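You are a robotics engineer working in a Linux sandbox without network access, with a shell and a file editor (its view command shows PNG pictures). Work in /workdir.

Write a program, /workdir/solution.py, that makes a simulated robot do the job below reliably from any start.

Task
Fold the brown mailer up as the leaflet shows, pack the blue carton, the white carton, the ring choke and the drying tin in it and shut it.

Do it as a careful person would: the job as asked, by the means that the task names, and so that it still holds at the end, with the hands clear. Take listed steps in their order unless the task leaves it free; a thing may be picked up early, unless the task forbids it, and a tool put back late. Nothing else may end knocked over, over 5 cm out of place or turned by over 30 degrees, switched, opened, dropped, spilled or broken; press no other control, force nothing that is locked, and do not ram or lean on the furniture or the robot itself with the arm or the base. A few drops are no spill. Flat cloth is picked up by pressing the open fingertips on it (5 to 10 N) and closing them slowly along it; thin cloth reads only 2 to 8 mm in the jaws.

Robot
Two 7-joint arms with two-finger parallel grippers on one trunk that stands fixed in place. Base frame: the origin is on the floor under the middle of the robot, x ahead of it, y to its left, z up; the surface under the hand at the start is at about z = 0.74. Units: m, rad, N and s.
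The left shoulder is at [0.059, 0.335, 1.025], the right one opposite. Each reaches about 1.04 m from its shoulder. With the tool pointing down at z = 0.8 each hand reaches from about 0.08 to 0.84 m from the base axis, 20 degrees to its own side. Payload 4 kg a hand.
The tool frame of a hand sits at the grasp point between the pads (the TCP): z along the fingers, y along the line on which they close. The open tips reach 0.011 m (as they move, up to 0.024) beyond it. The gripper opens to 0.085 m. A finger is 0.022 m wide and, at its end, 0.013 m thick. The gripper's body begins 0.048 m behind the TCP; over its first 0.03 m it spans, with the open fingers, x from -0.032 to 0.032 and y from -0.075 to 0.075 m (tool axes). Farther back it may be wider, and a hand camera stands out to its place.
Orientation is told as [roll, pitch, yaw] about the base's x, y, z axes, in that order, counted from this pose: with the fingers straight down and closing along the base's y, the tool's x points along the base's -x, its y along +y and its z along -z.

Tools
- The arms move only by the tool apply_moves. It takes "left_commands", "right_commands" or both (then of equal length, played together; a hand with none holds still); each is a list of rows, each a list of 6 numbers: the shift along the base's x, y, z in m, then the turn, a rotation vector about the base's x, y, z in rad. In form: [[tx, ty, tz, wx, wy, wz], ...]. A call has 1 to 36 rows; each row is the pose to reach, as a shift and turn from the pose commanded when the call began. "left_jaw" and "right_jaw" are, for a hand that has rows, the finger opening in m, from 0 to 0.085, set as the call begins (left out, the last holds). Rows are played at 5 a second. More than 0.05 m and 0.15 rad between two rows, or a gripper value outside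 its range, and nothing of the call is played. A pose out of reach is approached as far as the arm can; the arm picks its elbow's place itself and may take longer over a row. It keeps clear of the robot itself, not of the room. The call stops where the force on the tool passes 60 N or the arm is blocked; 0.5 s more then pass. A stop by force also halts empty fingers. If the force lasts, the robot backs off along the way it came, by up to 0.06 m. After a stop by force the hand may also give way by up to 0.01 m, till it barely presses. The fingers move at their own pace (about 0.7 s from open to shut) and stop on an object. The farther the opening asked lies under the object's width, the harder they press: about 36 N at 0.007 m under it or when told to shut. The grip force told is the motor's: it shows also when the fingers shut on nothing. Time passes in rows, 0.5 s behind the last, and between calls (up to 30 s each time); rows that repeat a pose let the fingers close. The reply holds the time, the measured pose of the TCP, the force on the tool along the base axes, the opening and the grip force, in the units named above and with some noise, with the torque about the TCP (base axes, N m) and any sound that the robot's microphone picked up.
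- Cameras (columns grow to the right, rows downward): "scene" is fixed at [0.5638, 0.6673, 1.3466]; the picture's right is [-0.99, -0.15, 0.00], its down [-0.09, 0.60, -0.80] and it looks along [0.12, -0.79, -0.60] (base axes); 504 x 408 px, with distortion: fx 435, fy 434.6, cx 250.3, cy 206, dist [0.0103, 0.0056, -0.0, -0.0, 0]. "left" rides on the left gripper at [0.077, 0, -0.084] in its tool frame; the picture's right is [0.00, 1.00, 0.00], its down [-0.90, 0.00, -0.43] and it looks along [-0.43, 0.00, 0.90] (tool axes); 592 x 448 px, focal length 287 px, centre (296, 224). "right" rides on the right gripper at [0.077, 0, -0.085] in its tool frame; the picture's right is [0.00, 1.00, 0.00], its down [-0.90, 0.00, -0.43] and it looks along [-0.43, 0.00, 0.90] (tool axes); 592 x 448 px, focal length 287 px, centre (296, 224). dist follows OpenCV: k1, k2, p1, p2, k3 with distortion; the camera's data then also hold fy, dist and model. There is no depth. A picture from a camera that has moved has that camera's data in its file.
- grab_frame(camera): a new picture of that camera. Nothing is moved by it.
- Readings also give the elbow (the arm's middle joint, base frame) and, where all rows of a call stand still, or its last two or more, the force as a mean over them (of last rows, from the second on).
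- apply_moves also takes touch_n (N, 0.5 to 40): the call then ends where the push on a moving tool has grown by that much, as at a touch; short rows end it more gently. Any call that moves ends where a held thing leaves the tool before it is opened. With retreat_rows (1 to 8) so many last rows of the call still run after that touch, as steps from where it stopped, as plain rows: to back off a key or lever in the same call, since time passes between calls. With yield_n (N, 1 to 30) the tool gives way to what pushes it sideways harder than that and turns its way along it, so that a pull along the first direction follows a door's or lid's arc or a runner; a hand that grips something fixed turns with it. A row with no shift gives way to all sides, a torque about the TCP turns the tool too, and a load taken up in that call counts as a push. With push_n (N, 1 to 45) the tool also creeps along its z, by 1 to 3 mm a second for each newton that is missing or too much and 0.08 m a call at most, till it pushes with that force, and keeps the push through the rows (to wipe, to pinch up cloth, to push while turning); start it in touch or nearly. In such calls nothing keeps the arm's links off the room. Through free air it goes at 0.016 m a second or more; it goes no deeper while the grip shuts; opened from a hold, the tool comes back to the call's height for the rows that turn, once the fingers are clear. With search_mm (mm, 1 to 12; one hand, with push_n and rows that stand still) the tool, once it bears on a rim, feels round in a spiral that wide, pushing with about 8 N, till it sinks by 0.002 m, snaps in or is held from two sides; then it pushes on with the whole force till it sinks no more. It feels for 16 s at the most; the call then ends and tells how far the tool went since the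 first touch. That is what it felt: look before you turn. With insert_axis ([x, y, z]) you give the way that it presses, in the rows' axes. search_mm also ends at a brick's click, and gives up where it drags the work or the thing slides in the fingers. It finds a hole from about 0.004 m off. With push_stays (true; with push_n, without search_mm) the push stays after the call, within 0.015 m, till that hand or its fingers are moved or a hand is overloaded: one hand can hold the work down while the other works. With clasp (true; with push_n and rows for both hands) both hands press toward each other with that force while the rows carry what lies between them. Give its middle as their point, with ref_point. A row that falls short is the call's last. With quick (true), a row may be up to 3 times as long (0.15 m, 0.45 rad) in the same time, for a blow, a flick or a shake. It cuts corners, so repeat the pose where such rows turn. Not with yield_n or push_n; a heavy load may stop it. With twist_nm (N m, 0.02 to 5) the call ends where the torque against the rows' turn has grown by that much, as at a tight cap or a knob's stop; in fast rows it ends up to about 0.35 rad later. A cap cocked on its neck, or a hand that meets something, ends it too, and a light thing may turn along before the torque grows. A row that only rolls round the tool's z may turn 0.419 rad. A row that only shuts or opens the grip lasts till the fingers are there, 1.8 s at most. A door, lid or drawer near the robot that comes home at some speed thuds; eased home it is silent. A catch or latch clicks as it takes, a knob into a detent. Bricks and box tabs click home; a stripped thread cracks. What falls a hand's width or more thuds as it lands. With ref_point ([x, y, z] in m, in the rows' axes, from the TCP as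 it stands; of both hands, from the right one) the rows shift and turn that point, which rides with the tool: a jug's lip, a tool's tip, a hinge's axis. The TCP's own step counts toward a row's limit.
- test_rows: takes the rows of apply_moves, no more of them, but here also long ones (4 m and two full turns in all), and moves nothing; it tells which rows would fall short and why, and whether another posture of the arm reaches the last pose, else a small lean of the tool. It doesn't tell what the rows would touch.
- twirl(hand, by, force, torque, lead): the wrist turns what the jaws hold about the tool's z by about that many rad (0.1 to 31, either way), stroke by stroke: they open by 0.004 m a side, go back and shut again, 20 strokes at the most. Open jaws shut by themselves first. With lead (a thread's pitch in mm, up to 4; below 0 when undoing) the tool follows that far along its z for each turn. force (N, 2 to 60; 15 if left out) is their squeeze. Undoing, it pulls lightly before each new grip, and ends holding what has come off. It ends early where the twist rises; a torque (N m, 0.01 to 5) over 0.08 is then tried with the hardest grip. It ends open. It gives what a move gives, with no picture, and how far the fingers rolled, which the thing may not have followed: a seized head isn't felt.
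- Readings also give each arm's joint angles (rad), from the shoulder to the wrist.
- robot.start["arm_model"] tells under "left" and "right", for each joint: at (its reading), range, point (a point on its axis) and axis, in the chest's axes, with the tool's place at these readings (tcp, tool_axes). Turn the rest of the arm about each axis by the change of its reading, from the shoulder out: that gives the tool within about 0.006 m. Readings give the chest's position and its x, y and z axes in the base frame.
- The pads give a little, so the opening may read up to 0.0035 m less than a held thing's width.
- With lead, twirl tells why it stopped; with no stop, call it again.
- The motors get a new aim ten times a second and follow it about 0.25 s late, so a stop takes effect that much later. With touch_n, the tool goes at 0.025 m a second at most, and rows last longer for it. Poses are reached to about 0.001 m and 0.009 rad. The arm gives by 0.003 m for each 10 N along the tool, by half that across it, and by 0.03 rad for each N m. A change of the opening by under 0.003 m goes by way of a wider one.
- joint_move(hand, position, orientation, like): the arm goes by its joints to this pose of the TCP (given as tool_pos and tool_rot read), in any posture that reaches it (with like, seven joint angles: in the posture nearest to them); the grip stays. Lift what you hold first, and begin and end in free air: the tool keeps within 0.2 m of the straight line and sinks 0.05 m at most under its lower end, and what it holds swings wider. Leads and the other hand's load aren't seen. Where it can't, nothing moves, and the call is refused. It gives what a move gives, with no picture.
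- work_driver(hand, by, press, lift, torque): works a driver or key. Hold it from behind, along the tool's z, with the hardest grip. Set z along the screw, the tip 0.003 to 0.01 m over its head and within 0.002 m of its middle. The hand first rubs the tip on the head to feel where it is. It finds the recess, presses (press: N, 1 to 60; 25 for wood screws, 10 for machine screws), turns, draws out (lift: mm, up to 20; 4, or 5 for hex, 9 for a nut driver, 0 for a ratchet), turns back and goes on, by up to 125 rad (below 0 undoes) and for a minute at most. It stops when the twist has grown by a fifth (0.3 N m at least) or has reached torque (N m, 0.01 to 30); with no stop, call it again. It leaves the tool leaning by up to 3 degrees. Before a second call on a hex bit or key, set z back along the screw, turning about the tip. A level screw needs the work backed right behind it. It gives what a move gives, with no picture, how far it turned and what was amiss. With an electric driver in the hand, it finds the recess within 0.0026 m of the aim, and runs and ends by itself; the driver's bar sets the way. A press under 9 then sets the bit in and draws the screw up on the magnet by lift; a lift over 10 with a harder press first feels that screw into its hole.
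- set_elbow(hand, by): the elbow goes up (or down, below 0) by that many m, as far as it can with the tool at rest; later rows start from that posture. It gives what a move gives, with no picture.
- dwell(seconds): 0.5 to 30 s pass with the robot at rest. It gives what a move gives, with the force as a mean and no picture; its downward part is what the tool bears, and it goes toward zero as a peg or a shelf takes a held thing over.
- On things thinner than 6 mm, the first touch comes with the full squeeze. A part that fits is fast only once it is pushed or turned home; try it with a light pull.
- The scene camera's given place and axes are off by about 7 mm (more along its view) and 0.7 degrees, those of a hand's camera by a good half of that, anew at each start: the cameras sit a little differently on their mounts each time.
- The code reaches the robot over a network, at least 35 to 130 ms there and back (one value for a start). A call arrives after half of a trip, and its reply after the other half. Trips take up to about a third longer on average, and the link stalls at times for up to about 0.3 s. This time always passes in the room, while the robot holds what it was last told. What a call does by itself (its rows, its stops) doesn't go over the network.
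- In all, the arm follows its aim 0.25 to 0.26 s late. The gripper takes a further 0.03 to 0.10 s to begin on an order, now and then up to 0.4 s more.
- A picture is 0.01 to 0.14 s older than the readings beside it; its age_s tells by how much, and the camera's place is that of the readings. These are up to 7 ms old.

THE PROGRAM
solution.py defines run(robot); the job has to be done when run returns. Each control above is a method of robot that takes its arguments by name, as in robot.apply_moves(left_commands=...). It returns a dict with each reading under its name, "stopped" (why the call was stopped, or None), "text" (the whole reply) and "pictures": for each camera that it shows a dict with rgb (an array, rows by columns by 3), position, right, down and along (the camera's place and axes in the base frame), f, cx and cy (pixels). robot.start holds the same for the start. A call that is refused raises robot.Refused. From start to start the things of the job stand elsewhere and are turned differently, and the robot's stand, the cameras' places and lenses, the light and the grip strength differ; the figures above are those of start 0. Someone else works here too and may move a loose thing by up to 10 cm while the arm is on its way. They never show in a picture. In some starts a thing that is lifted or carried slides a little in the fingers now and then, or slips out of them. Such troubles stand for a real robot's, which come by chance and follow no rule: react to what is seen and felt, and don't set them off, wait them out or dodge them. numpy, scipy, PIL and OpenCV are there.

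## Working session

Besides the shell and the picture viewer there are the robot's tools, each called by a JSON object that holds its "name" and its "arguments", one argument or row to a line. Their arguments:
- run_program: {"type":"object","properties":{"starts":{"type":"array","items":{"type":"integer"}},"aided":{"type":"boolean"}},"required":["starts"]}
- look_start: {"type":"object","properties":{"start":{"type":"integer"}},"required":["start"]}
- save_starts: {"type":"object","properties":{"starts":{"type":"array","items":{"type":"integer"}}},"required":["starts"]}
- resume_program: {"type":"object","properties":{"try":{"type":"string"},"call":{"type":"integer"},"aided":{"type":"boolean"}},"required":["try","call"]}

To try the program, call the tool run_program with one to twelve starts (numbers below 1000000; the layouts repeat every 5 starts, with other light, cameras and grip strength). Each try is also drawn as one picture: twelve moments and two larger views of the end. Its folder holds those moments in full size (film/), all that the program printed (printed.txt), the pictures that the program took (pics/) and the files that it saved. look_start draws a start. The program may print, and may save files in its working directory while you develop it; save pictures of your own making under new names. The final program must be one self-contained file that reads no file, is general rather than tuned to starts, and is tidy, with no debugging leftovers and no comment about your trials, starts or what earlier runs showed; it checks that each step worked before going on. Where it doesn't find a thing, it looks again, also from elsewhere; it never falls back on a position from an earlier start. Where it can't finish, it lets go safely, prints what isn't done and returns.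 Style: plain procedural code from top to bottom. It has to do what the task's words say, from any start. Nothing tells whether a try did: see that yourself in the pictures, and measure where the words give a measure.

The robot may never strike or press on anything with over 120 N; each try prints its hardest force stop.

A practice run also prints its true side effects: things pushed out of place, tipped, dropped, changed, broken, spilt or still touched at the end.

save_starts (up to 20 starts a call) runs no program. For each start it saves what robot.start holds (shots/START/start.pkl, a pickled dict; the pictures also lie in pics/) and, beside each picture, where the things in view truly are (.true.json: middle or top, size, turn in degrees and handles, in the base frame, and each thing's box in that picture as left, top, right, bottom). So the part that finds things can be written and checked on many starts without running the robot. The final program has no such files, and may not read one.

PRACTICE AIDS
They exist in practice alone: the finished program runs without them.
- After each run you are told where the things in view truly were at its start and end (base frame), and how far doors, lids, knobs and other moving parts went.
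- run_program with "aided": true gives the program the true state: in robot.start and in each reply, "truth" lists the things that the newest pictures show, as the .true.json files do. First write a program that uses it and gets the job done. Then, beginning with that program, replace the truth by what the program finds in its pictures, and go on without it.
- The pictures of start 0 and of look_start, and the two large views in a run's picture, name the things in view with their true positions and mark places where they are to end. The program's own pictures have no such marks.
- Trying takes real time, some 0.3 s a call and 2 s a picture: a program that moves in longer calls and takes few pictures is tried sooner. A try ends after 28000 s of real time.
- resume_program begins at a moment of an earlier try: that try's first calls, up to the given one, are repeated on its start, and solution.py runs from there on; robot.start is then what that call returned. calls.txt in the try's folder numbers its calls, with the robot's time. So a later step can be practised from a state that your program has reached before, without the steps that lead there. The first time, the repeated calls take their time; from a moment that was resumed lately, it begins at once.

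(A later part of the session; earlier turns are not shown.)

```bash
cd /workdir && cat src/00_head.py src/10_motion.py src/40_items.py src/60_pack.py src/80_job.py
```

```text
"""Fold the mailer blank into a box, pack the four items in it and shut it.

The hand cameras measure the mailer by fitting a model of its panels to their
pictures, and find the items by their tints.  After each step the mailer is
measured again; a step that did not work is done once more from what is seen.
"""
import contextlib
import itertools
import math
import re

import cv2
import numpy as np
from scipy.optimize import minimize
from scipy.spatial.transform import Rotation

HAND = {1: 'left', -1: 'right'}          # a side is +1 (left) or -1 (right)
DOWN = np.diag([-1.0, 1.0, -1.0])        # tool axes at orientation [0, 0, 0]
STATE = {}
KNOWN = {}


class Trouble(Exception):
    """A step did not go as planned."""


# ---------------------------------------------------------------- geometry
# Lengths are in mm and angles in degrees; only the robot's calls use m and rad.
# A pose is a 4 x 4 matrix.  The mailer's frame has its origin on the table under
# the middle of the bottom, u toward the lid, v to the left and z up.

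def sin(angle):
    return math.sin(math.radians(angle))


def cos(angle):
    return math.cos(math.radians(angle))


def shift(x, y, z):
    pose = np.eye(4)
    pose[:3, 3] = x, y, z
    return pose


def turn(axis, angle, about=None):
    a, b = {'x': (1, 2), 'y': (2, 0), 'z': (0, 1)}[axis]
    pose = np.eye(4)
    pose[a, a] = pose[b, b] = cos(angle)
    pose[b, a], pose[a, b] = sin(angle), -sin(angle)
    if about is not None:
        pose[:3, 3] = np.asarray(about) - pose[:3, :3] @ about
    return pose


def carried(pose, points):
    return np.asarray(points, float) @ pose[:3, :3].T + pose[:3, 3]


def flat_pose(x, y, yaw):
    return shift(x, y, KNOWN['table']) @ turn('z', yaw)


def yaw_of(pose):
    return np.degrees(np.arctan2(pose[1, 0], pose[0, 0]))


def finger_length(opening):
    """How far the fingertips reach beyond the grasp point."""
    return 24 + 0.0674 * opening - 0.002634 * opening ** 2


def tips(point, side=0, out=0, back=0, spin=0, opening=0):
    """Tool pose with the middle of the fingertips at point.

    The hand leans by out toward its own side and by back toward the robot.  At
    spin 0 the fingers close along v and the camera faces the robot; at spin 90
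    they close along u and the camera is on the inner side.
    """
    pose = turn('x', -side * out) @ turn('y', -back) @ turn('z', side * spin)
    pose[:3, :3] = pose[:3, :3] @ DOWN
    pose[:3, 3] = np.asarray(point, float) - pose[:3, 2] * finger_length(opening)
    return pose


def against(panel, radius, along, **lean):
    """Tool pose whose closed fingertip touches the outside of a panel.

    panel is a frame on the crease: x runs across the panel, y along the crease and
    z into the box.  The fingertip lies radius from the crease.
    """
    axes = tips((0, 0, 0), **lean)[:3, :3]
    depth = 1.5 + np.abs(panel[:3, 2] @ axes[:, :2]) @ (11, 8)
    return tips((panel @ (radius, along, -depth, 1))[:3], **lean)


# ------------------------------------------------------------------ motion

def order(control, **arguments):
    """Call one of the robot's controls; keep its readings and count the clicks that it heard."""
    try:
        reply = getattr(STATE['robot'], control)(**arguments)
    except STATE['robot'].Refused as refusal:
        raise Trouble(f'{control} was refused: {refusal}')
    STATE['reply'] = {**STATE['reply'], **reply}
    STATE['clicks'] += str(reply.get('heard')).count('click')
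    return reply


def reading(side, name):
    return np.array(STATE['reply'][f'{HAND[side]}_{name}'], float)


def measured(side):
    pose = shift(*1000 * reading(side, 'tool_pos'))
    pose[:3, :3] = Rotation.from_euler('xyz', reading(side, 'tool_rot')).as_matrix() @ DOWN
    return pose


def gap(side):
    return 1000 * float(reading(side, 'gripper_width'))


def difference(a, b):
    """Shift and rotation vector (rad) that lead from pose a to pose b."""
    return b[:3, 3] - a[:3, 3], Rotation.from_matrix(b[:3, :3] @ a[:3, :3].T).as_rotvec()


def between(a, b, part):
    offset, rotation = difference(a, b)
    pose = shift(*a[:3, 3] + part * offset)
    pose[:3, :3] = cv2.Rodrigues(part * rotation)[0] @ a[:3, :3]
    return pose


def spin_of(side, pose):
    """How far the hand is turned about its fingers, within the range of its wrist."""
    x, z = pose[:3, 0], pose[:3, 2]
    level = x + x[2] / (1 - z[2]) * (z - (0, 0, 1))
    return (side * np.degrees(np.arctan2(-level[1], -level[0])) + 45) % 360 - 45


def blend(side, a, b, count):
    """count poses that lead from a to b, turning the wrist the way that it can go."""
    spin = spin_of(side, b) - spin_of(side, a)
    b = b @ turn('z', side * spin)
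    return [between(a, b, part) @ turn('z', -side * spin * part) for part in np.arange(1, count + 1) / count]


def rows_needed(side, a, b, step):
    poses = blend(side, a, b, 8)
    return max(np.linalg.norm(b[:3, 3] - a[:3, 3]) / step, 8 * np.linalg.norm(difference(a, poses[0])[1]) / 0.135)


def rows_along(paths, step):
    """Cut the hands' paths into equally many rows of step mm at the most."""
    count = max(len(path) for path in paths.values())
    paths = {side: [STATE['aim'][side]] + list(path) + [path[-1]] * (count - len(path))
             for side, path in paths.items()}
    rows = {side: [] for side in paths}
    for i in range(count):
        n = max(1, int(np.ceil(max(rows_needed(side, path[i], path[i + 1], step) for side, path in paths.items()) - 1e-3)))
        for side, path in paths.items():
            rows[side] += blend(side, path[i], path[i + 1], n)
    return rows


def move(paths, step=40, jaws=None, rest=0, **options):
    """Lead the hands through paths = {side: [poses]}, step mm a row; return why it stopped."""
    rows = {side: poses + poses[-1:] * rest for side, poses in rows_along(paths, step).items()}
    jaws = {f'{HAND[side]}_jaw': float(opening) / 1000 for side, opening in (jaws or {}).items()}
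    resumptions = 6
    STATE['last'] = next(iter(paths))
    while any(rows.values()):
        if -1 in rows and reading(-1, 'elbow')[1] < -0.52:
            order('set_elbow', hand='right', by=0.15)     # keeps it off the room's wall
        call = {}
        for side, poses in rows.items():
            steps = [difference(STATE['aim'][side], pose) for pose in poses[:36]]
            call[f'{HAND[side]}_commands'] = [[*map(float, d / 1000), *map(float, w)] for d, w in steps]
        reply = order('apply_moves', **call, **jaws, **options)
        why = reply['stopped'] or next((key for key in reply if 'out of reach' in key), None)
        jaws = {}
        if not why:
            STATE['aim'].update({side: poses[:36][-1] for side, poses in rows.items()})
            rows = {side: poses[36:] for side, poses in rows.items()}
            continue
        aims = STATE['aim']
        STATE['aim'] = {side: measured(side) for side in HAND}      # a stop makes both hands give up their aims
        if 'left the tool' not in why or not resumptions:
            return why
        # Card that slides off a pushing finger is reported like a lost load.
        resumptions -= 1
        row = min(int(re.search(r'row (\d+)', why).group(1)), len(next(iter(rows.values()))))
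        rows = rows_along({side: rows[side][row - 1:] if side in rows else [aims[side]] for side in HAND}, step)
    return None


def move_both(paths, **options):
    """Like move, but the hands have to get there."""
    why = move(paths, **options)
    if why:
        raise Trouble(f'a hand did not get through: {why}')


def go(side, *path, jaw=None, **options):
    move_both({side: path}, jaws=None if jaw is None else {side: jaw}, **options)


def take_posture(side, pose, joints):
    """Bring the hand to a pose in free air, with the arm's joints near these if there is a way."""
    orientation = Rotation.from_matrix(pose[:3, :3] @ DOWN).as_euler('xyz')
    for _ in range(2):
        try:
            order('joint_move', hand=HAND[side], position=(pose[:3, 3] / 1000).tolist(), orientation=orientation.tolist(), like=joints)
            STATE['aim'][side] = measured(side)
            return
        except Trouble:
            move({side: [shift(0, side * 30, 40) @ STATE['aim'][side]]})
    go(side, pose)


def set_jaw(side, opening):
    go(side, STATE['aim'][side], jaw=opening, rest=2)


def pinch(side, panel):
    set_jaw(side, 0)
    if not 0.8 < gap(side) < 12:
        raise Trouble(f'the {HAND[side]} fingers missed the {panel}')


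def rise(side, height, jaw=None):
    go(side, shift(0, 0, height) @ STATE['aim'][side], jaw=jaw)


def bear_down(side, force, most=20):
    """Lower the hand's aim, by most mm at the most, till it presses with about this force; tell whether it does."""
    for _ in range(6):
        depth = min((force - reading(side, 'force')[2]) / 2, most)
        if depth < 1:
            break
        go(side, shift(0, 0, -depth) @ STATE['aim'][side], step=3, rest=2)
        most -= depth
    return reading(side, 'force')[2] > 0.5 * force


def withdraw(side, length, jaw=None):
    """Draw the hand back along its fingers."""
    go(side, STATE['aim'][side] @ shift(0, 0, -length), jaw=jaw)


def wait(seconds):
    order('dwell', seconds=seconds)
# --------------------------------------------------------------- the items

# Length, width and height of each item when it lies flat.
SIZES = {'blue carton': (56, 36, 22), 'white carton': (56, 36, 22), 'ring choke': (40, 40, 20), 'drying tin': (34, 34, 20)}
# The ranges of warmth in which each colour may show, and the least light.
GREYS = [(low, 0.45) for low in (0.02, 0.05, 0.08, 0.11, 0.14, 0.17)]
COLOURS = {'blue': ([(-9, -0.3)], -2), 'white': (GREYS, -0.6), 'grey': (GREYS, -1.8),
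           'copper': ([(1.0, 9), (1.3, 9)], -1.6), 'yellow': ([(0.8, 9), (1.1, 9)], -0.8)}
FINGER_ROW = 272        # the open fingers show below this row of a hand's picture
PIXEL = np.array([(-0.4, -0.4), (-0.4, 0.4), (0.4, -0.4), (0.4, 0.4)])
PLACES = {}             # x, y and yaw of each item that is still to be packed, as last seen
PACKED = {}             # the same for the packed ones
SHAPES = {}             # length, width and height of each item as it lies or stands now
UPSET = set()           # the items that may have turned over


def block(length, width, *heights):
    return [(a * length / 2, b * width / 2, z) for a in (1, 0, -1) for b in (1, 0, -1) for z in heights]


def disc(diameter, *heights):
    return [(diameter / 2 * cos(a), diameter / 2 * sin(a), z) for a in range(0, 360, 20) for z in heights]


def tread(diameter, width, arc):
    """The rim of a wheel that stands on the table, arc degrees to either side of its top."""
    return [(diameter / 2 * sin(a), y, diameter / 2 * (1 + cos(a))) for a in np.linspace(-arc, arc, 19) for y in (-width / 2, width / 2)]


def in_box(place):
    u, v, _ = carried(np.linalg.inv(mailer_frame()), (*place[:2], 0))
    return KNOWN['left outer wall'] > 80 and abs(u) < 59 and abs(v) < 95


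def item_frame(place):
    """The frame under an item at this place: on the table, on the box's bottom or on a packed item."""
    stacked = any(math.dist(place[:2], other[:2]) < 28 for other in PACKED.values())
    return flat_pose(*place) @ shift(0, 0, in_box(place) * (24 if stacked else 3))


def item_corners(name, place):
    length, width, height = SHAPES[name]
    return carried(item_frame(place), disc(width, 0, height) if length == width else block(length, width, 0, height))


def guises(name):
    """The ways in which an item may show: a colour, the part that has it, the item's shape and a handicap for the unusual."""
    length, width, height = flat = SIZES[name]
    on_edge, on_end = (length, height, width), (width, height, length)
    upside_down = 'grey', disc(width, height), flat, 0.1
    if name == 'ring choke':
        ways = [('copper', disc(39, 9, 14) + disc(32, 19), flat, 0), upside_down,
                ('copper', tread(39, 12, 180), on_edge, 0.04), ('copper', tread(39, 12, 70), on_edge, 0.1)]
    elif name == 'drying tin':      # its upright faces mirror the mat
        ways = [('yellow', block(23, 16, height), flat, 0), upside_down, ('grey', tread(width, height, 70), on_edge, 0.1)]
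    else:
        ways = [(name.split()[0], block(*shape[:2], 0, shape[2]), shape, 0.04 * (shape != flat)) for shape in (flat, on_edge, on_end)]
    return ways if name in UPSET else ways[:1]


def on_plane(view, pixels, height):
    """The points that show at these pixels, if they lie height above the table."""
    camera = camera_pose(view)
    rays = np.insert((pixels - view['centre']) / view['f'], 2, 1, axis=-1) @ camera[:3, :3].T
    return camera[:3, 3] + rays * (KNOWN['table'] + height - camera[2, 3]) / np.minimum(rays[..., 2:], -0.01)


def patches(view, colour):
    """The convex outlines of the patches of a colour that stand out and are wholly seen."""
    warmth, light = view['warmth'], view['light']
    x = on_plane(view, np.dstack(np.meshgrid(*map(np.arange, light.shape[::-1]))), 0)[..., 0]
    tints, darkest = COLOURS[colour]
    outlines = []
    for low, high in tints:
        mask = (low < warmth) & (warmth < high)
        if tints is GREYS:          # the room around the table is just as grey
            mask &= (light > darkest - 0.6) & (KNOWN['edge'] + 3 < x) & (x < KNOWN['edge'] + 475)
            mask = cv2.morphologyEx(np.uint8(mask), cv2.MORPH_OPEN, cv2.getStructuringElement(cv2.MORPH_ELLIPSE, (7, 7)))
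        for contour in cv2.findContours(np.uint8(mask), cv2.RETR_EXTERNAL, cv2.CHAIN_APPROX_SIMPLE)[0]:
            left, top, width, height = cv2.boundingRect(contour)
            if cv2.contourArea(contour) < 25 or not (0 < left < light.shape[1] - width and 0 < top < FINGER_ROW - height):
                continue
            distance = cv2.distanceTransform(cv2.fillPoly(np.ones(light.shape, np.uint8), [contour], 0), cv2.DIST_L2, 3)
            inside, around = distance == 0, (2 < distance) & (distance < 6)
            tint, brightness = np.median(warmth[inside]), np.percentile(light[inside], 75)
            blends = np.mean(abs(warmth[around] - tint) < 0.07)
            shadow = colour == 'white' and brightness < np.median(light[around]) + 0.1
            if abs(tint) > 0.08 and blends < 0.25 and brightness > darkest and not shadow:
                outlines.append(cv2.convexHull(np.float32(contour + PIXEL).reshape(-1, 2)))
    return outlines


def match_patch(view, outline, part):
    """How well (0 to 1) an outline matches a part of an item, and the item's place."""
    def mismatch(place):
        model = cv2.convexHull(np.float32(project(view, carried(flat_pose(*place), part))))
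        areas = cv2.contourArea(model), cv2.contourArea(outline)
        common = min(cv2.intersectConvexConvex(model, outline)[0], *areas)
        return 1 - common / (sum(areas) - common)

    middle = np.array(cv2.minAreaRect(outline)[0])
    part = np.array(part) + (0, 0, item_frame((*on_plane(view, middle, 20)[:2], 0))[2, 3] - KNOWN['table'])
< truncated lines 357-478 >
...off) for angle in (0, 180) for off in (14 - length / 2, length / 2 - 14)]
    obstacles = obstacles_around(name, place)
    options = []
    for side, (angle, span, off), lean in itertools.product(HAND, turns, leans):
        grip = turn('z', angle) @ tips((off, 0, max(8, height - 38)), side, back=lean, opening=span)
        pose = item_frame(place) @ grip
        if side * place[1] > -80 and in_reach(side, pose):
            room = min(clearance(pose, span + 16, obstacles), clearance(shift(0, 0, 35) @ pose, span, obstacles),
                       clearance(pose @ shift(0, 0, -HOVER), 85, obstacles), 12)
            if room > 1:
                cost = abs(spin_of(side, pose) - 20) / 10 + abs(abs(lean) - 23 * stands(name)) + abs(off) - 3 * room - side * place[1] / 10
                if stands(name):        # best by its ends, so that it can be tipped; a wheel taken askew swings round
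                    cost += 100 if span != length else 150 * (angle % 180 != 90)
                options.append((cost, side, grip, span))
    return min(options, key=lambda option: option[0])[1:] if options else None


def holds(side, width):
    return -7.5 < gap(side) - width < 4.5


def pick(name, leans, lengthwise=False):
    """Look at an item from close by and take it; return what choose_grip does."""
    shape, confirmed = SHAPES[name], False
    for _ in range(4):
        choice = choose_grip(name, PLACES[name], leans, lengthwise)
        if not choice:
            raise Trouble(f'no hand can get at the {name}')
        side, grip, width = choice
        x, y, yaw = PLACES[name]
        hover = item_frame(PLACES[name]) @ grip @ shift(0, 0, -HOVER)
        go(side, *route(side, hover, 125), hover, jaw=85, rest=2)
        if confirmed:
            break
        doubtful = sight_items([take_view(side)], [name], 0.6 if in_box(PLACES[name]) else 0.7) or SHAPES[name] != shape
        turned = (PLACES[name][2] - yaw + 90) % 180 - 90 if shape[0] != shape[1] else 0
        PLACES[name] = *PLACES[name][:2], yaw + turned
        if not doubtful and math.dist((x, y), PLACES[name][:2]) < 15 and abs(turned) < 15:
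            break
        go(side, *way_out(side, hover, 125, [190]), watch_pose(side))
        if doubtful:        # then the view from higher up decides
            find_items([name])
            if SHAPES[name] != shape:
                raise Trouble(f'the {name} does not lie as it did')
            confirmed = math.dist((x, y), PLACES[name][:2]) < 8
    else:
        raise Trouble(f'the {name} cannot be made out')
    pose = item_frame(PLACES[name]) @ grip
    go(side, pose @ shift(0, 0, -40), jaw=width + 16, rest=1)
    if move({side: [pose]}, step=5, rest=1, touch_n=8):
        raise Trouble(f'a finger met something on its way to the {name}')
    go(side, pose, jaw=width - 10, rest=3)
    note('picked ' + name, side)
    if not holds(side, width):
        raise Trouble(f'the fingers missed the {name}')
    return choice


def deliver(name, side, width, goal):
    """Carry the held item low over the table and set it down; if it does not get there, bring it back."""
    origin = STATE['aim'][side]
    for target in goal, origin:
        why = move({side: route(side, target, 43)}, step=25)
        if not holds(side, width):
            UPSET.add(name)
            raise Trouble(f'the {name} slipped out of the fingers')
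        if not why:
            move({side: [shift(0, 0, -4) @ target]}, step=4, touch_n=6)
            if (measured(side) - target)[2, 3] < 28:
                break
    note('down', side)
    held = holds(side, width)
    set_jaw(side, width + 6)
    rise(side, 90)
    if target is origin or not held:
        UPSET.add(name)
        raise Trouble(f'the {name} did not get to its place')


def work_frame():
    return flat_pose(KNOWN['edge'] - OVERHANG_U, 0, 0)


def in_the_way(name, place):
    """Whether an item lies where the card or the hands are going to pass."""
    goal = mailer_frame() if KNOWN['front wall'] > 20 else work_frame()
    zones = [(between(mailer_frame(), goal, part), zone) for part in (0, 0.5, 1) for zone in CARD_ZONES]
    for frame, (low, high, half) in zones + [(goal, zone) for zone in HAND_ZONES]:
        u, v, _ = carried(np.linalg.inv(frame), item_corners(name, place)).T
        if ((low < u) & (u < high) & (abs(v) < half)).any():
            return True
    return False


def can_be_packed(name, place):
    return choose_grip(name, place, [BERTHS[name][2]]) is not None


def free_place(name, side, grip, width):
    """The nearest place out of the way where this hand can put the item and from where it can be packed."""
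    x, y, yaw = PLACES[name]
    spots = [(KNOWN['edge'] + a, side * b) for a in range(60, 280, 20) for b in range(220, 440, 20)]
    spin = spin_of(side, STATE['aim'][side])
    yaws = [yaw + side * twist for twist in (0, 30, -30, 60, -60, 90, -90) if -15 < spin + twist < 314]
    if 'carton' in name:        # best turned as it is going to lie in the box
        yaws.sort(key=lambda angle: abs(sin(angle - side * 25)))
    for spot in sorted(spots, key=lambda spot: math.dist(spot, (x, y))):
        if all(math.dist(spot, place[:2]) > 95 for other, place in PLACES.items() if other != name):
            for place in [(*spot, angle) for angle in yaws]:
                near = [(spot[0] + a, spot[1] + b, place[2]) for a in (-12, 12) for b in (-12, 12)]
                pose = item_frame(place) @ grip
                if (in_reach(side, pose) and not any(in_the_way(name, at) for at in near)
                        and clearance(pose, width + 6, obstacles_around(name, place)) > 8
                        and can_be_packed(name, (spot[0] + 20, *place[1:]))):
                    return place
    return x, y, yaw


def letting_go(name, grip, lay_flat):
    """This grip as the item is set down: with the hand leaning little, or with the item tipped so far that it settles flat."""
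    length, width, height = SHAPES[name]
    lean = np.degrees(np.arcsin(grip[2, 0]))
    tilt = math.copysign(46, lean) if lay_flat else lean - np.clip(lean, -25, 25)
    tipping = shift(0, 0, height / 2) @ turn('z', yaw_of(grip)) @ turn('y', tilt) @ turn('z', -yaw_of(grip)) @ shift(0, 0, -height / 2)
    return shift(0, 0, -carried(tipping, block(length, width, 0))[:, 2].min()) @ tipping @ grip


def put_aside(name):
    """Move an item to a free place; one that stands is laid flat there if the grip allows it."""
    side, grip, width = pick(name, ANY_LEAN, lengthwise=True)
    lay_flat = stands(name) and width == SHAPES[name][0]
    grip = letting_go(name, grip, lay_flat)
    place = free_place(name, side, grip, width)
    deliver(name, side, width, item_frame(place) @ grip)
    PLACES[name] = place
    if lay_flat:
        SHAPES[name] = SIZES[name]


def clear_space():
    for name in list(PLACES):
        if in_the_way(name, PLACES[name]):
            put_aside(name)


def put_in_box(name):
    for _ in range(3):
        if stands(name) or not can_be_packed(name, PLACES[name]):
            put_aside(name)
    u, v, lean = BERTHS[name]
    side, _, width = pick(name, [lean])
    berth = mailer_frame() @ shift(u, v, 3)
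    deliver(name, side, width, berth @ tips((0, 0, 8), side, back=lean, opening=width))
    PLACES[name] = *berth[:2, 3], KNOWN['yaw']
    if v:
        push_aside(name, side)
    return side


def hold_box(box, side, force):
    """Press the box to the table with two spread fingertips on a side wall."""
    def press(z):
        return box @ tips((-14, side * 103, z), side, out=26, spin=270, opening=50)

    go(side, shift(0, side * 70, 0) @ press(110), press(72), jaw=50)
    go(side, press(58), step=4, rest=2)
    if not bear_down(side, force):
        raise Trouble(f'the {HAND[side]} hand found no wall to hold the box by')
    note('holding', side)


def release_box(side):
    rise(side, 60)
    go(side, shift(0, side * 70, 0) @ STATE['aim'][side], watch_pose(side))


def push_aside(name, side):
    """Push a carton toward its side wall with a fingertip; that leaves the middle for the round items."""
    def finger(v, z):
        return box @ tips((min(u + 3, 15), toward * v, z), side, back=12)

    box, toward = mailer_frame(), np.sign(BERTHS[name][1])
    u, v, _ = carried(np.linalg.inv(box), item_corners(name, PLACES[name])).T
    u, start = u.mean(), (toward * v).min() - 21
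    hold_box(box, -side, 12)
    go(side, finger(start, 90), finger(start, 40), jaw=0, rest=1)
    if move({side: [finger(start, 9)]}, step=5, touch_n=8):
        raise Trouble(f'a finger met something beside the {name}')
    move({side: [finger(26, 9)]}, step=6, rest=1)
    note('pushed', side)
    go(side, finger(20, 12), finger(10, 90))
    release_box(-side)
    PLACES[name] = *carried(box, (u, toward * 56, 0))[:2], PLACES[name][2]


def pack_item(name):
    """Put an item in the box and see that it leaves room for the lid's flaps and for the other items."""
    side, toward = 1 if PLACES[name][1] > KNOWN['y'] else -1, np.sign(BERTHS[name][1])
    for last in False, False, True:
        if not in_box(PLACES[name]):
            side = put_in_box(name)
        view = view_into_box(side)
        if misfit([view], KNOWN) > 0.25:
            look_at_mailer({})
        sight_items([view], [name], 0.6)
        if not in_box(PLACES[name]):
            raise Trouble(f'the {name} is not in the box')
        u, v, _ = carried(np.linalg.inv(mailer_frame()), item_corners(name, PLACES[name])).T
        blocks_middle = toward and (toward * v).min() < 28
        if last or not (blocks_middle or stands(name) or u.min() < -50 or abs(v).max() > 84):
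            break
        if choose_grip(name, PLACES[name], ANY_LEAN, lengthwise=True):
            put_aside(name)
        elif blocks_middle and (toward * v).min() > -25:
            go(side, *route(side, above_box(side), 110))
            push_aside(name, side)
    PACKED[name] = PLACES.pop(name)
# ----------------------------------------------------------------- the job

def begin(robot):
    STATE.update(robot=robot, reply=robot.start, clicks=0, last=1, mat={}, rolled=set(), locked=set())
    STATE['aim'] = {side: measured(side) for side in HAND}
    KNOWN.update(dict.fromkeys(CREASES + [(side, name) for side in HAND for name in MOUNT_ERRORS], 0.0))
    KNOWN.update(x=600.0, y=0.0, yaw=0.0, table=740.0)
    PLACES.clear()
    PACKED.clear()
    UPSET.clear()
    SHAPES.update(SIZES)


def survey():
    """Find the blank, measure the cameras' mounts and the table against it, and find the items."""
    for side in HAND:
        take_posture(side, survey_pose(side), SURVEY_POSTURE)
    views = views_from(survey_pose, jaw=85)
    if not search_mailer(views) and not search_mailer(views_from(far_pose)):
        raise Trouble('the blank is nowhere to be seen')
    views += views_from(watch_pose, WATCH_POSTURE)
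    near = views_from(lambda side: mailer_frame() @ tips((90, side * 130, 125), side, back=10, spin=180))
    move_both({side: [watch_pose(side)] for side in HAND})
    mounts = {(side, name): size for side in HAND for name, size in MOUNT_ERRORS.items()}
    known = fit_mailer(views + near, KNOWN, {'table': 20, **mounts}, (8, 8, 4, 4, 2, 2))
    if misfit(views + near, known) > 0.15:
        raise Trouble('the views of the blank do not agree')
    KNOWN.update(known)
    KNOWN['edge'] = find_edge(views)
    find_items(sight_items(views, SIZES))


def look_around(expected):
    """Measure the mailer, and note any loose item that shows somewhere new."""
    views = look_at_mailer(expected)
    sight_items(views, list(PLACES), 0.8, 15)


def let_go():
    """Open the fingers and draw the hands back from whatever they touch; the one that holds the work goes last."""
    STATE['aim'] = {side: measured(side) for side in HAND}
    for side in STATE['last'], -STATE['last']:
        pose = STATE['aim'][side]
        if pose[2, 3] < KNOWN['table'] + 280 and not np.allclose(pose, watch_pose(side), atol=20):
            move({side: [pose]}, jaws={side: min(gap(side) + 30, 85)}, rest=3)
            move({side: [pose @ shift(0, 0, -80)]}, step=12)
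            move({side: way_out(side, STATE['aim'][side], 150, [220])}, step=25)
            take_posture(side, watch_pose(side), WATCH_POSTURE)


def list_steps():
    """The steps in order: name, function, argument, and for each crease its angle afterwards and the least that will do."""
    steps = [('fold up the back wall', fold_back_wall, (), {'back wall': (77, 68), 'lid': (1, -90)}),
             ('fold up the front wall', fold_front_wall, (), {'front wall': (73, 64)})]
    for side, hand in HAND.items():
        steps.append((f'fold in the {hand} ears', fold_ears, [side], {f'{hand} front ear': EAR, f'{hand} back ear': EAR}))
    for side, hand in reversed(HAND.items()):
        steps.append((f'raise the {hand} wall', crease_side, [side],
                      {f'{hand} outer wall': (45, 28), f'{hand} wall top': (3, -90), f'{hand} inner wall': (1, -90)}))
        steps.append((f'lock the {hand} wall', lock_side, [side],
                      {f'{hand} outer wall': (89.5, 80), f'{hand} wall top': (92, 0), f'{hand} inner wall': (88, 0),
                       f'{hand} front ear': (89.5, 0), f'{hand} back ear': (89.5, 0), 'front wall': (88, 0), 'back wall': (88, 0)}))
    steps += [(f'pack the {name}', pack_item, [name], {}) for name in SIZES]
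    steps += [(f'fold in the {hand} wing', fold_wing, [side], {f'{hand} wing': (88, 80)}) for side, hand in reversed(HAND.items())]
    return steps + [('shut the lid', shut_lid, (), {'lid': (90, 84), 'tuck': (89, 60)})]


def do_step(action, arguments, creases, again):
    expected = {name: usual for name, (usual, _) in creases.items()}
    if again:
        let_go()
        look_around(expected)
        find_items(list(PLACES))
    if action not in (pack_item, fold_wing, shut_lid):
        clear_space()
    action(*arguments)
    look_around(expected)
    for name, (_, least) in creases.items():
        if KNOWN[name] < least:
            raise Trouble(f'the {name} stands at {KNOWN[name]:.0f} degrees')
    if action is lock_side:
        KNOWN.update(expected)
        STATE['locked'].update(name for name in expected if name.startswith(('left', 'right')))


def run(robot):
    begin(robot)
    steps = [('find the things', survey, (), None)] + list_steps()
    for number, (name, action, arguments, creases) in enumerate(steps):
        for attempt in range(8 if action is pack_item else 5):
            try:
                if creases is None:
                    action()
                else:
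                    do_step(action, arguments, creases, attempt)
                break
            except Trouble as trouble:
                print(f'Trying to {name}: {trouble}.')
        else:
            with contextlib.suppress(Trouble):
                let_go()
            print('Not done:', ', '.join(step[0] for step in steps[number:]) + '.')
            return
    print('The mailer is folded, packed and shut.')
```

```bash
cd /workdir && sed -n 88,175p src/40_items.py; sed -n 1,45p src/60_pack.py
```

```text
            if abs(tint) > 0.08 and blends < 0.25 and brightness > darkest and not shadow:
                outlines.append(cv2.convexHull(np.float32(contour + PIXEL).reshape(-1, 2)))
    return outlines


def match_patch(view, outline, part):
    """How well (0 to 1) an outline matches a part of an item, and the item's place."""
    def mismatch(place):
        model = cv2.convexHull(np.float32(project(view, carried(flat_pose(*place), part))))
        areas = cv2.contourArea(model), cv2.contourArea(outline)
        common = min(cv2.intersectConvexConvex(model, outline)[0], *areas)
        return 1 - common / (sum(areas) - common)

    middle = np.array(cv2.minAreaRect(outline)[0])
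    part = np.array(part) + (0, 0, item_frame((*on_plane(view, middle, 20)[:2], 0))[2, 3] - KNOWN['table'])
    x, y, _ = on_plane(view, middle, part[:, 2].mean())
    place = min(((x, y, yaw) for yaw in range(0, 180, 15)), key=mismatch)
    if not (0 < x - KNOWN['edge'] < 475 and abs(y) < 520 and mismatch(place) < 0.5):
        return 0, place
    fit = minimize(mismatch, place, (), 'Nelder-Mead', options={'initial_simplex': place + 4 * np.eye(4, 3), 'xatol': 0.2, 'fatol': 0.002})
    return 1 - fit.fun, tuple(fit.x)


def spot_item(view, name):
    """The likeliest sighting of an item in a view: how well it matches, the item's place and its shape."""
    others = [place[:2] for other, place in {**PLACES, **PACKED}.items() if other != name]
    outlines = {colour: patches(view, colour) for colour in {guise[0] for guise in guises(name)}}
    found = [(0, None, None)]
    for colour, part, shape, handicap in guises(name):
        for outline in outlines[colour]:
            match, place = match_patch(view, outline, part)
            if not handicap or all(math.dist(place[:2], other) > 22 for other in others):
                found.append((match - handicap, place, shape))
    return max(found, key=lambda sighting: sighting[0])


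def sight_items(views, names, least=0.75, slack=0):
    """Note the items that these views show more than slack mm from where they were; return the names of those not shown."""
    missing = []
    for name in names:
        match, place, shape = max((spot_item(view, name) for view in views), key=lambda sighting: sighting[0])
        if match <= least:
            missing.append(name)
        elif name not in PLACES or math.dist(place[:2], PLACES[name][:2]) >= slack:
            PLACES[name], SHAPES[name] = place, shape
    return missing


def way_out(side, pose, height, stations=(150, 190, 265)):
    """Poses that lead a hand up and then out over the mailer's side, clear of its walls and its lid."""
    box = mailer_frame()
    _, v, z = carried(np.linalg.inv(box) @ pose, (0, 0, 22))
    stations = [side * v] + [station for station in stations if station > side * v]
    heights = [max(height, z, 90 * (side * v < 100 and station < 170)) for station in stations]
    return [shift(*box[:3, :3] @ (0, side * station - v, level - z)) @ pose for station, level in zip(stations, heights)]


def route(side, goal, height):
    """Poses that lead a hand from where it is to above the goal."""
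    return way_out(side, STATE['aim'][side], height) + way_out(side, goal, height)[::-1]


def above_box(side):
    return mailer_frame() @ tips((5, 0, 110), side, back=12)


def view_into_box(side):
    near = np.linalg.norm((STATE['aim'][side] - above_box(side))[:2, 3]) < 80
    go(side, *([] if near else route(side, above_box(side), 110)), above_box(side), jaw=85, rest=2)
    view = take_view(side)
    go(side, mailer_frame() @ tips((5, side * 265, 125), side, back=12))
    return view


def find_items(names):
    """Look for these items from one place after another."""
    for pose_of, posture in (survey_pose, SURVEY_POSTURE), (far_pose, None), (watch_pose, WATCH_POSTURE):
        if names:
            names = sight_items(views_from(pose_of, posture, 85), names)
    if names and KNOWN['left outer wall'] > 80:
        names = sight_items([view_into_box(1)], names, 0.55)
    move_both({side: [watch_pose(side)] for side in HAND})
    if names:
        UPSET.update(names)
        raise Trouble(f'the {names[0]} is nowhere to be seen')
# ----------------------------------------------------------------- packing

# Where in the box (u, v) each item is set down, and how far the hand leans back there to keep off the lid.
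BERTHS = {'blue carton': (4, -25, 12), 'white carton': (4, 25, 12), 'ring choke': (-18, 0, 8), 'drying tin': (28, 0, 22)}
ANY_LEAN = 0, 15, -15, 23, -23, 32, -32, 42, -45         # below 0 the camera is on the upper side of the hand
HOVER = 105             # from this far back the camera looks at an item before the hand takes it
# What the card and the hands sweep over while the mailer is folded: from u, to u, and half the width.
CARD_ZONES = (-127, 125, 160), (-70, 70, 232), (125, 295, 146)
HAND_ZONES = (-130, 60, 290), (60, 120, 240), (120, 240, 190)


def obstacles_around(name, place):
    """Points of the mailer and of the other items that stand up near this place."""
    solids = mailer_panels(KNOWN) + [item_corners(other, at) for other, at in {**PLACES, **PACKED}.items() if other != name]
    points = np.vstack([(part * solid[:, None] + (1 - part) * solid).reshape(-1, 3) for solid in solids for part in np.arange(0, 0.55, 0.1)])
    points = points[(points[:, 2] > KNOWN['table'] + 5) & (np.linalg.norm(points[:, :2] - place[:2], axis=1) < 250)]
    return np.vstack([np.unique(points // 4, axis=0) * 4 + 2, (0, 0, 0)])


def clearance(pose, opening, obstacles):
    """About how near the hand in this pose comes to the obstacles."""
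    tip = finger_length(opening)
    root = tip - np.interp(opening, (0, 45, 85), (25, 34, 44))
    parts = np.array([((-11, opening / 2, root), (11, opening / 2 + 14, tip)),
                      ((-20, 0, -80), (20, np.interp(opening, (0, 45, 85), (41, 61, 80)), root)),
                      ((-58, 0, -135), (95, 20, -78)), ((-35, 0, -135), (35, 38, -78)),
                      ((-42, 0, -165), (77, 46, -135)), ((-42, 0, -330), (42, 42, -165))])
    points = carried(np.linalg.inv(pose), obstacles)[:, None]
    points[..., 1] = abs(points[..., 1])
    return np.linalg.norm(np.maximum(np.maximum(parts[:, 0] - points, points - parts[:, 1]), 0), axis=2).min()


def in_reach(side, pose):
    """Whether the arm gets to this pose and to above it, with its wrist clear of its shoulder and its elbow of the room's wall."""
    tip, wrist, forearm = carried(pose, [(0, 0, 0), (0, 0, -311), (0, 0, -500)]) - (59, side * 335, 1025)
    distances = np.linalg.norm([wrist, wrist + (0, 0, 120)], axis=1)
    leans_away = np.linalg.norm(wrist[:2]) - np.linalg.norm(tip[:2]) > 140
    return 290 < distances.min() and distances.max() < 715 and side * forearm[1] < 165 and not leans_away and -15 < spin_of(side, pose) < 314


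def stands(name):
    return SHAPES[name] != SIZES[name]


def choose_grip(name, place, leans, lengthwise=False):
```

```bash
cd /workdir && cat dev/x10.py dev/x12.py dev/rec.py dev/it5.py dev/mk2.sh; ls runs | tail -25; grep -n "DROP\|Trying\|blocked" runs/054_start86/log.txt | cut -c1-220
```

```text
import json as _json
NAMES = {'front wall': 'FW', 'back wall': 'BW', 'lid': 'L', 'tuck': 'TF'}
for _h in ('left', 'right'):
    for _p, _s in (('front ear', 'FE'), ('back ear', 'BE'), ('outer wall', 'OW'), ('wall top', 'WT'), ('inner wall', 'IW'), ('wing', 'LW')): NAMES[f'{_h} {_p}'] = _h[0].upper() + _s
RECORD = []; STEPS = []; FRESH = {}; LASTP = {}
_take_view = take_view
def take_view(side):
    v = _take_view(side); FRESH.update(TR)
    RECORD.append(dict(call=STATE['robot'].n, side=side, truth=dict(TR), known={str(k): float(x) for k, x in KNOWN.items()}, places={k: list(map(float, p)) for k, p in PLACES.items()}, packed={k: list(map(float, p)) for k, p in PACKED.items()}, mat={k: list(map(float, p)) for k, p in STATE['mat'].items()}))
    if 'DRY' not in globals(): _json.dump(RECORD, open('record.json', 'w'))
    return v
_look = look_at_mailer
def look_at_mailer(expected):
    FRESH.clear(); V = _look(expected); t = FRESH.get('brown mailer')
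    e = np.round([KNOWN['x'] - t['centre'][0] * 1000, KNOWN['y'] - t['centre'][1] * 1000, KNOWN['yaw'] - t['yaw'] - 90], 1) if t else ''
    print(f"LOOK [{STATE['robot'].n}] {STATE['reply']['time']:.0f}s q={misfit(V, KNOWN):.2f} ({KNOWN['x']:.0f},{KNOWN['y']:.0f},{KNOWN['yaw']:.1f}) {e}", ' '.join(f"{s}={KNOWN[n]:.0f}" + (f"({FRESH[s]['now']:.0f})" if s in FRESH else '') for n, s in NAMES.items() if n in expected or (n in ('front wall', 'back wall') and KNOWN[n]) or (s in FRESH and abs(FRESH[s]['now'] - KNOWN[n]) > 9)))
    STATE['B'] = mailer_frame()
    return V
_spot = spot_item
def spot_item(view, name):
    match, place, shape = _spot(view, name)
    if match > 0.55:
        t = FRESH.get(name); e = np.round([place[0] - t['centre'][0] * 1000, place[1] - t['centre'][1] * 1000, ((place[2] - t['yaw'] + 90) % 180 - 90) * ('carton' in name)], 1) if t else ''
        print(f"  see [{STATE['robot'].n}] {name} {match:.2f} {np.round(place).astype(int).tolist()} {'' if shape == SIZES[name] else shape} {e}", *([f"tilt {t['tilt']} z {t['foot_top_z']}"] if t and (t['tilt'] or t['foot_top_z'][0] > 0.745) else []))
    return match, place, shape
_survey = survey
def survey():
    _survey(); print('SURVEY', {k: round(float(KNOWN[k]), 1) for k in ('x', 'y', 'yaw', 'table', 'edge')})
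_do = do_step
def do_step(action, arguments, creases, again):
    STEPS.append(dict(call=STATE['robot'].n, name=action.__name__, args=list(arguments), again=again, state=repr(({k: float(x) for k, x in KNOWN.items()}, {k: tuple(map(float, p)) for k, p in PLACES.items()}, {k: tuple(map(float, p)) for k, p in PACKED.items()}, {k: list(map(float, p)) for k, p in STATE['mat'].items()}, STATE['locked']))))
    if 'DRY' not in globals(): _json.dump(STEPS, open('steps.json', 'w'))
    print(f"STEP [{STATE['robot'].n}] {action.__name__} {arguments} {again}"); _do(action, arguments, creases, again)
# deliberate drops, to try the recoveries
CARRIES = {}; RNG = []; P_STAND, P_OUT, P_IN, AGAIN_LID = 0.2, 0.7, 0.3, True
def where(name):
    snap('scene'); t = TR.get(name)
    if not t: return 'not shown'
    return f"{np.round(carried(np.linalg.inv(mailer_frame()), 1000 * np.array(t['centre']))).astype(int).tolist()} yaw {t['yaw']} tilt {t['tilt']}"
_deliver = deliver
def deliver(name, side, width, goal):
    if not RNG: RNG.append(np.random.default_rng(int(abs(KNOWN['x'] * 1e4))))
    rng = RNG[0]; box = mailer_frame(); local = lambda pose: carried(np.linalg.inv(box) @ pose, (0, 0, 22))
    if not in_box(goal[:3, 3]): return _deliver(name, side, width, goal)
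    n = CARRIES[name] = CARRIES.get(name, 0) + 1; r = rng.random()
    if n == 1 and r < P_STAND * (side > 0 or name == "drying tin"):
        lean = BERTHS[name][2]; up = SIZES[name][0]
        spot = min(((600, side * 230), (690, side * 200), (560, side * 200)), key=lambda s: -min([math.dist(s, p[:2]) for o, p in PLACES.items() if o != name] + [110]))
        pose = flat_pose(*spot, 0) @ turn('z', side * rng.uniform(115, 150)) @ shift(0, 0, up / 2) @ turn('y', 62 + lean) @ shift(0, 0, -10) @ tips((0, 0, 8), side, back=lean, opening=width)
        for p in rows_along({side: route(side, pose, 70)}, 25)[side][3::4]:
            if side < 0 and reading(-1, 'elbow')[1] < -0.42: order('set_elbow', hand='right', by=0.15)
            move({side: [p]}, step=25)
        move({side: [shift(0, 0, 30) @ pose]}, step=25); move({side: [pose]}, step=4, touch_n=6); set_jaw(side, width + 10); rise(side, 90)
        UPSET.add(name); print('DROP stand', name, where(name)); raise Trouble('(stood)')
    if (n == 1 and r < P_STAND + P_OUT) or (n == 2 and r < P_IN):
        v = rng.uniform(98, 150) if n == 1 else rng.uniform(25, 102)
        rows = rows_along({side: route(side, goal, 43)}, 3)[side]; far = int(np.argmax([side * local(p)[1] for p in rows]))
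        k = next((i for i in range(far, len(rows)) if side * local(rows[i])[1] <= v), len(rows) - 1)
        move({side: rows[4:k:5] + [rows[k]]}, step=25)
        tilt = rng.uniform(-35, 35) * (n == 1 and rng.random() < 0.6)
        go(side, rows[k] @ shift(0, 0, 10) @ turn('x', side * abs(tilt) * -1) @ shift(0, 0, -10))
        move({side: [rows[k]]}, jaws={side: width + 12}, rest=1)
        move({side: [rows[-1]]}, jaws={side: width - 10}, step=25)
        UPSET.add(name); print(f'DROP at v={v:.0f} tilt {tilt:.0f}', name, where(name)); raise Trouble('(dropped)')
    return _deliver(name, side, width, goal)
_pack = pack_item
def pack_item(name):
    _pack(name); print('PACKED', name, np.round(carried(np.linalg.inv(mailer_frame()), (*PACKED[name][:2], 0))[:2]).tolist(), round(PACKED[name][2]), SHAPES[name], 'true', where(name))
_shut = shut_lid
def shut_lid():
    _shut(); CARRIES['lid'] = CARRIES.get('lid', 0) + 1
    if CARRIES['lid'] == 1 and AGAIN_LID: raise Trouble('(lid again)')
"""rec.py: views of a logged run with the state that the program had"""
from off import *
def entries(d):
    R=json.load(open(d+'/record.json')); fs=sorted(f for f in glob.glob(d+'/pics/*.png') if '000_' not in f and 'scene' not in f)
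    assert len(fs)==len(R),(len(fs),len(R))
    return list(zip(R,fs))
def restore(e,f):
    reset()
    m.KNOWN.update({(eval(k) if k.startswith('(') else k):x for k,x in e['known'].items()})
    m.PLACES.update({k:tuple(p) for k,p in e['places'].items()}); m.PACKED.update({k:tuple(p) for k,p in e['packed'].items()})
    m.STATE['mat']={int(k):np.array(p) for k,p in e['mat'].items()}
    return view(f)
def crop(v,centre,half=60,zoom=3):
    u,w=np.int32(m.project(v,np.array([centre]))[0]); im=cv2.copyMakeBorder(v['rgb'],300,300,300,300,0)
    u=min(max(u,-200),790)+300; w=min(max(w,-200),640)+300
    return cv2.resize(im[w-half:w+half,u-half:u+half],None,fx=zoom,fy=zoom,interpolation=cv2.INTER_CUBIC)
def sheet(ims,cols,out='/workdir/pics/a.png'):
    ims=list(ims)
    while len(ims)%cols: ims.append(ims[0]*0)
    cv2.imwrite(out,np.vstack([np.hstack(ims[i:i+cols]) for i in range(0,len(ims),cols)])[...,::-1])
"""stances of the round items in logged runs, where they were not upright"""
import sys; sys.path.insert(0,'/workdir/dev')
from rec import *
from multiprocessing import Pool
def job(d):
    out={}
    for e,f in entries(d):
        for name in m.SIZES:
            t=e['truth'].get(name)
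            if t and t['tilt']>20 and name in e['places']:
                v=restore(e,f); m.UPSET.add(name); q,p,sh=m.spot_item(v,name)
                if q>0.55:
                    err=np.hypot(p[0]-1000*t['centre'][0],p[1]-1000*t['centre'][1])
                    out.setdefault((name,int(round(t['tilt']/90)*90)),[]).append(f"{q*100:.0f}"+('' if (sh==m.SIZES[name])==(t['tilt']>150) else '!')+(f'(e{err:.0f})' if err>5 else ''))
    return '\n'.join(f'{d[-7:]} {k}: '+' '.join(v[:26]) for k,v in out.items())
print('\n'.join(filter(None,Pool(2).map(job,sys.argv[1:]))))
#!/bin/bash
# usage: mk2.sh experiment.py  -> solution.py = src parts + hooks + experiment
cd /workdir; (for f in src/[1-8]*.py; do cat $f; echo; echo; done; cat dev/hooks.py "$@") > solution.py
python3 -m py_compile solution.py
052_start69
052_start70
052_start71
052_start72
052_start73
053_start74
053_start75
053_start76
053_start77
053_start78
053_start79
053_start80
053_start81
053_start82
053_start83
054_start84
054_start85
054_start86
054_start87
054_start88
054_start89
054_start90
054_start91
054_start92
054_start93
13:Trying to fold up the back wall: the fingers missed the ring choke.
127:DROP at v=126 tilt -30 white carton [4, 129, 11] yaw 11.0 tilt 0
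128:Trying to pack the white carton: (dropped).
154:DROP at v=132 tilt -3 ring choke [31, 121, 10] yaw -128.0 tilt 0
155:Trying to pack the ring choke: (dropped).
181:   !406 apply_moves stopped in row 4 (right hand): the arm was blocked (upper arm on something outside); the commanded pose is now the measured one the right upper arm leant on something, up to 34 N: 
183:   !407 set_elbow stopped (right hand): the arm was blocked (upper arm on something outside); the commanded pose is now the measured one right hand out of reach, approached as far as the arm can: row 1 the right uppe
185:   !408 apply_moves stopped in row 1 (right hand): the arm was blocked (upper arm on something outside); the commanded pose is now the measured one the right upper arm leant on something, up to 39 N: 
187:   !409 set_elbow stopped (right hand): the arm was blocked (upper arm on something outside); the commanded pose is now the measured one right hand out of reach, approached as far as the arm can: row 1 the right uppe
189:   !410 apply_moves stopped in row 1 (right hand): the arm was blocked (upper arm on something outside); the commanded pose is now the measured one the right upper arm leant on something, up to 33 N: 
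191:   !411 set_elbow stopped (right hand): the arm was blocked (upper arm on something outside); the commanded pose is now the measured one right hand out of reach, approached as far as the arm can: row 1 the right uppe
193:   !412 apply_moves stopped in row 1 (right hand): the arm was blocked (upper arm on something outside); the commanded pose is now the measured one the right upper arm leant on something, up to 35 N: 
195:Trying to pack the drying tin: a hand did not get through: stopped in row 1 (right hand): the arm was blocked (upper arm on something outside); the commanded pose is now the measured one.
236:Trying to shut the lid: (lid again).
```

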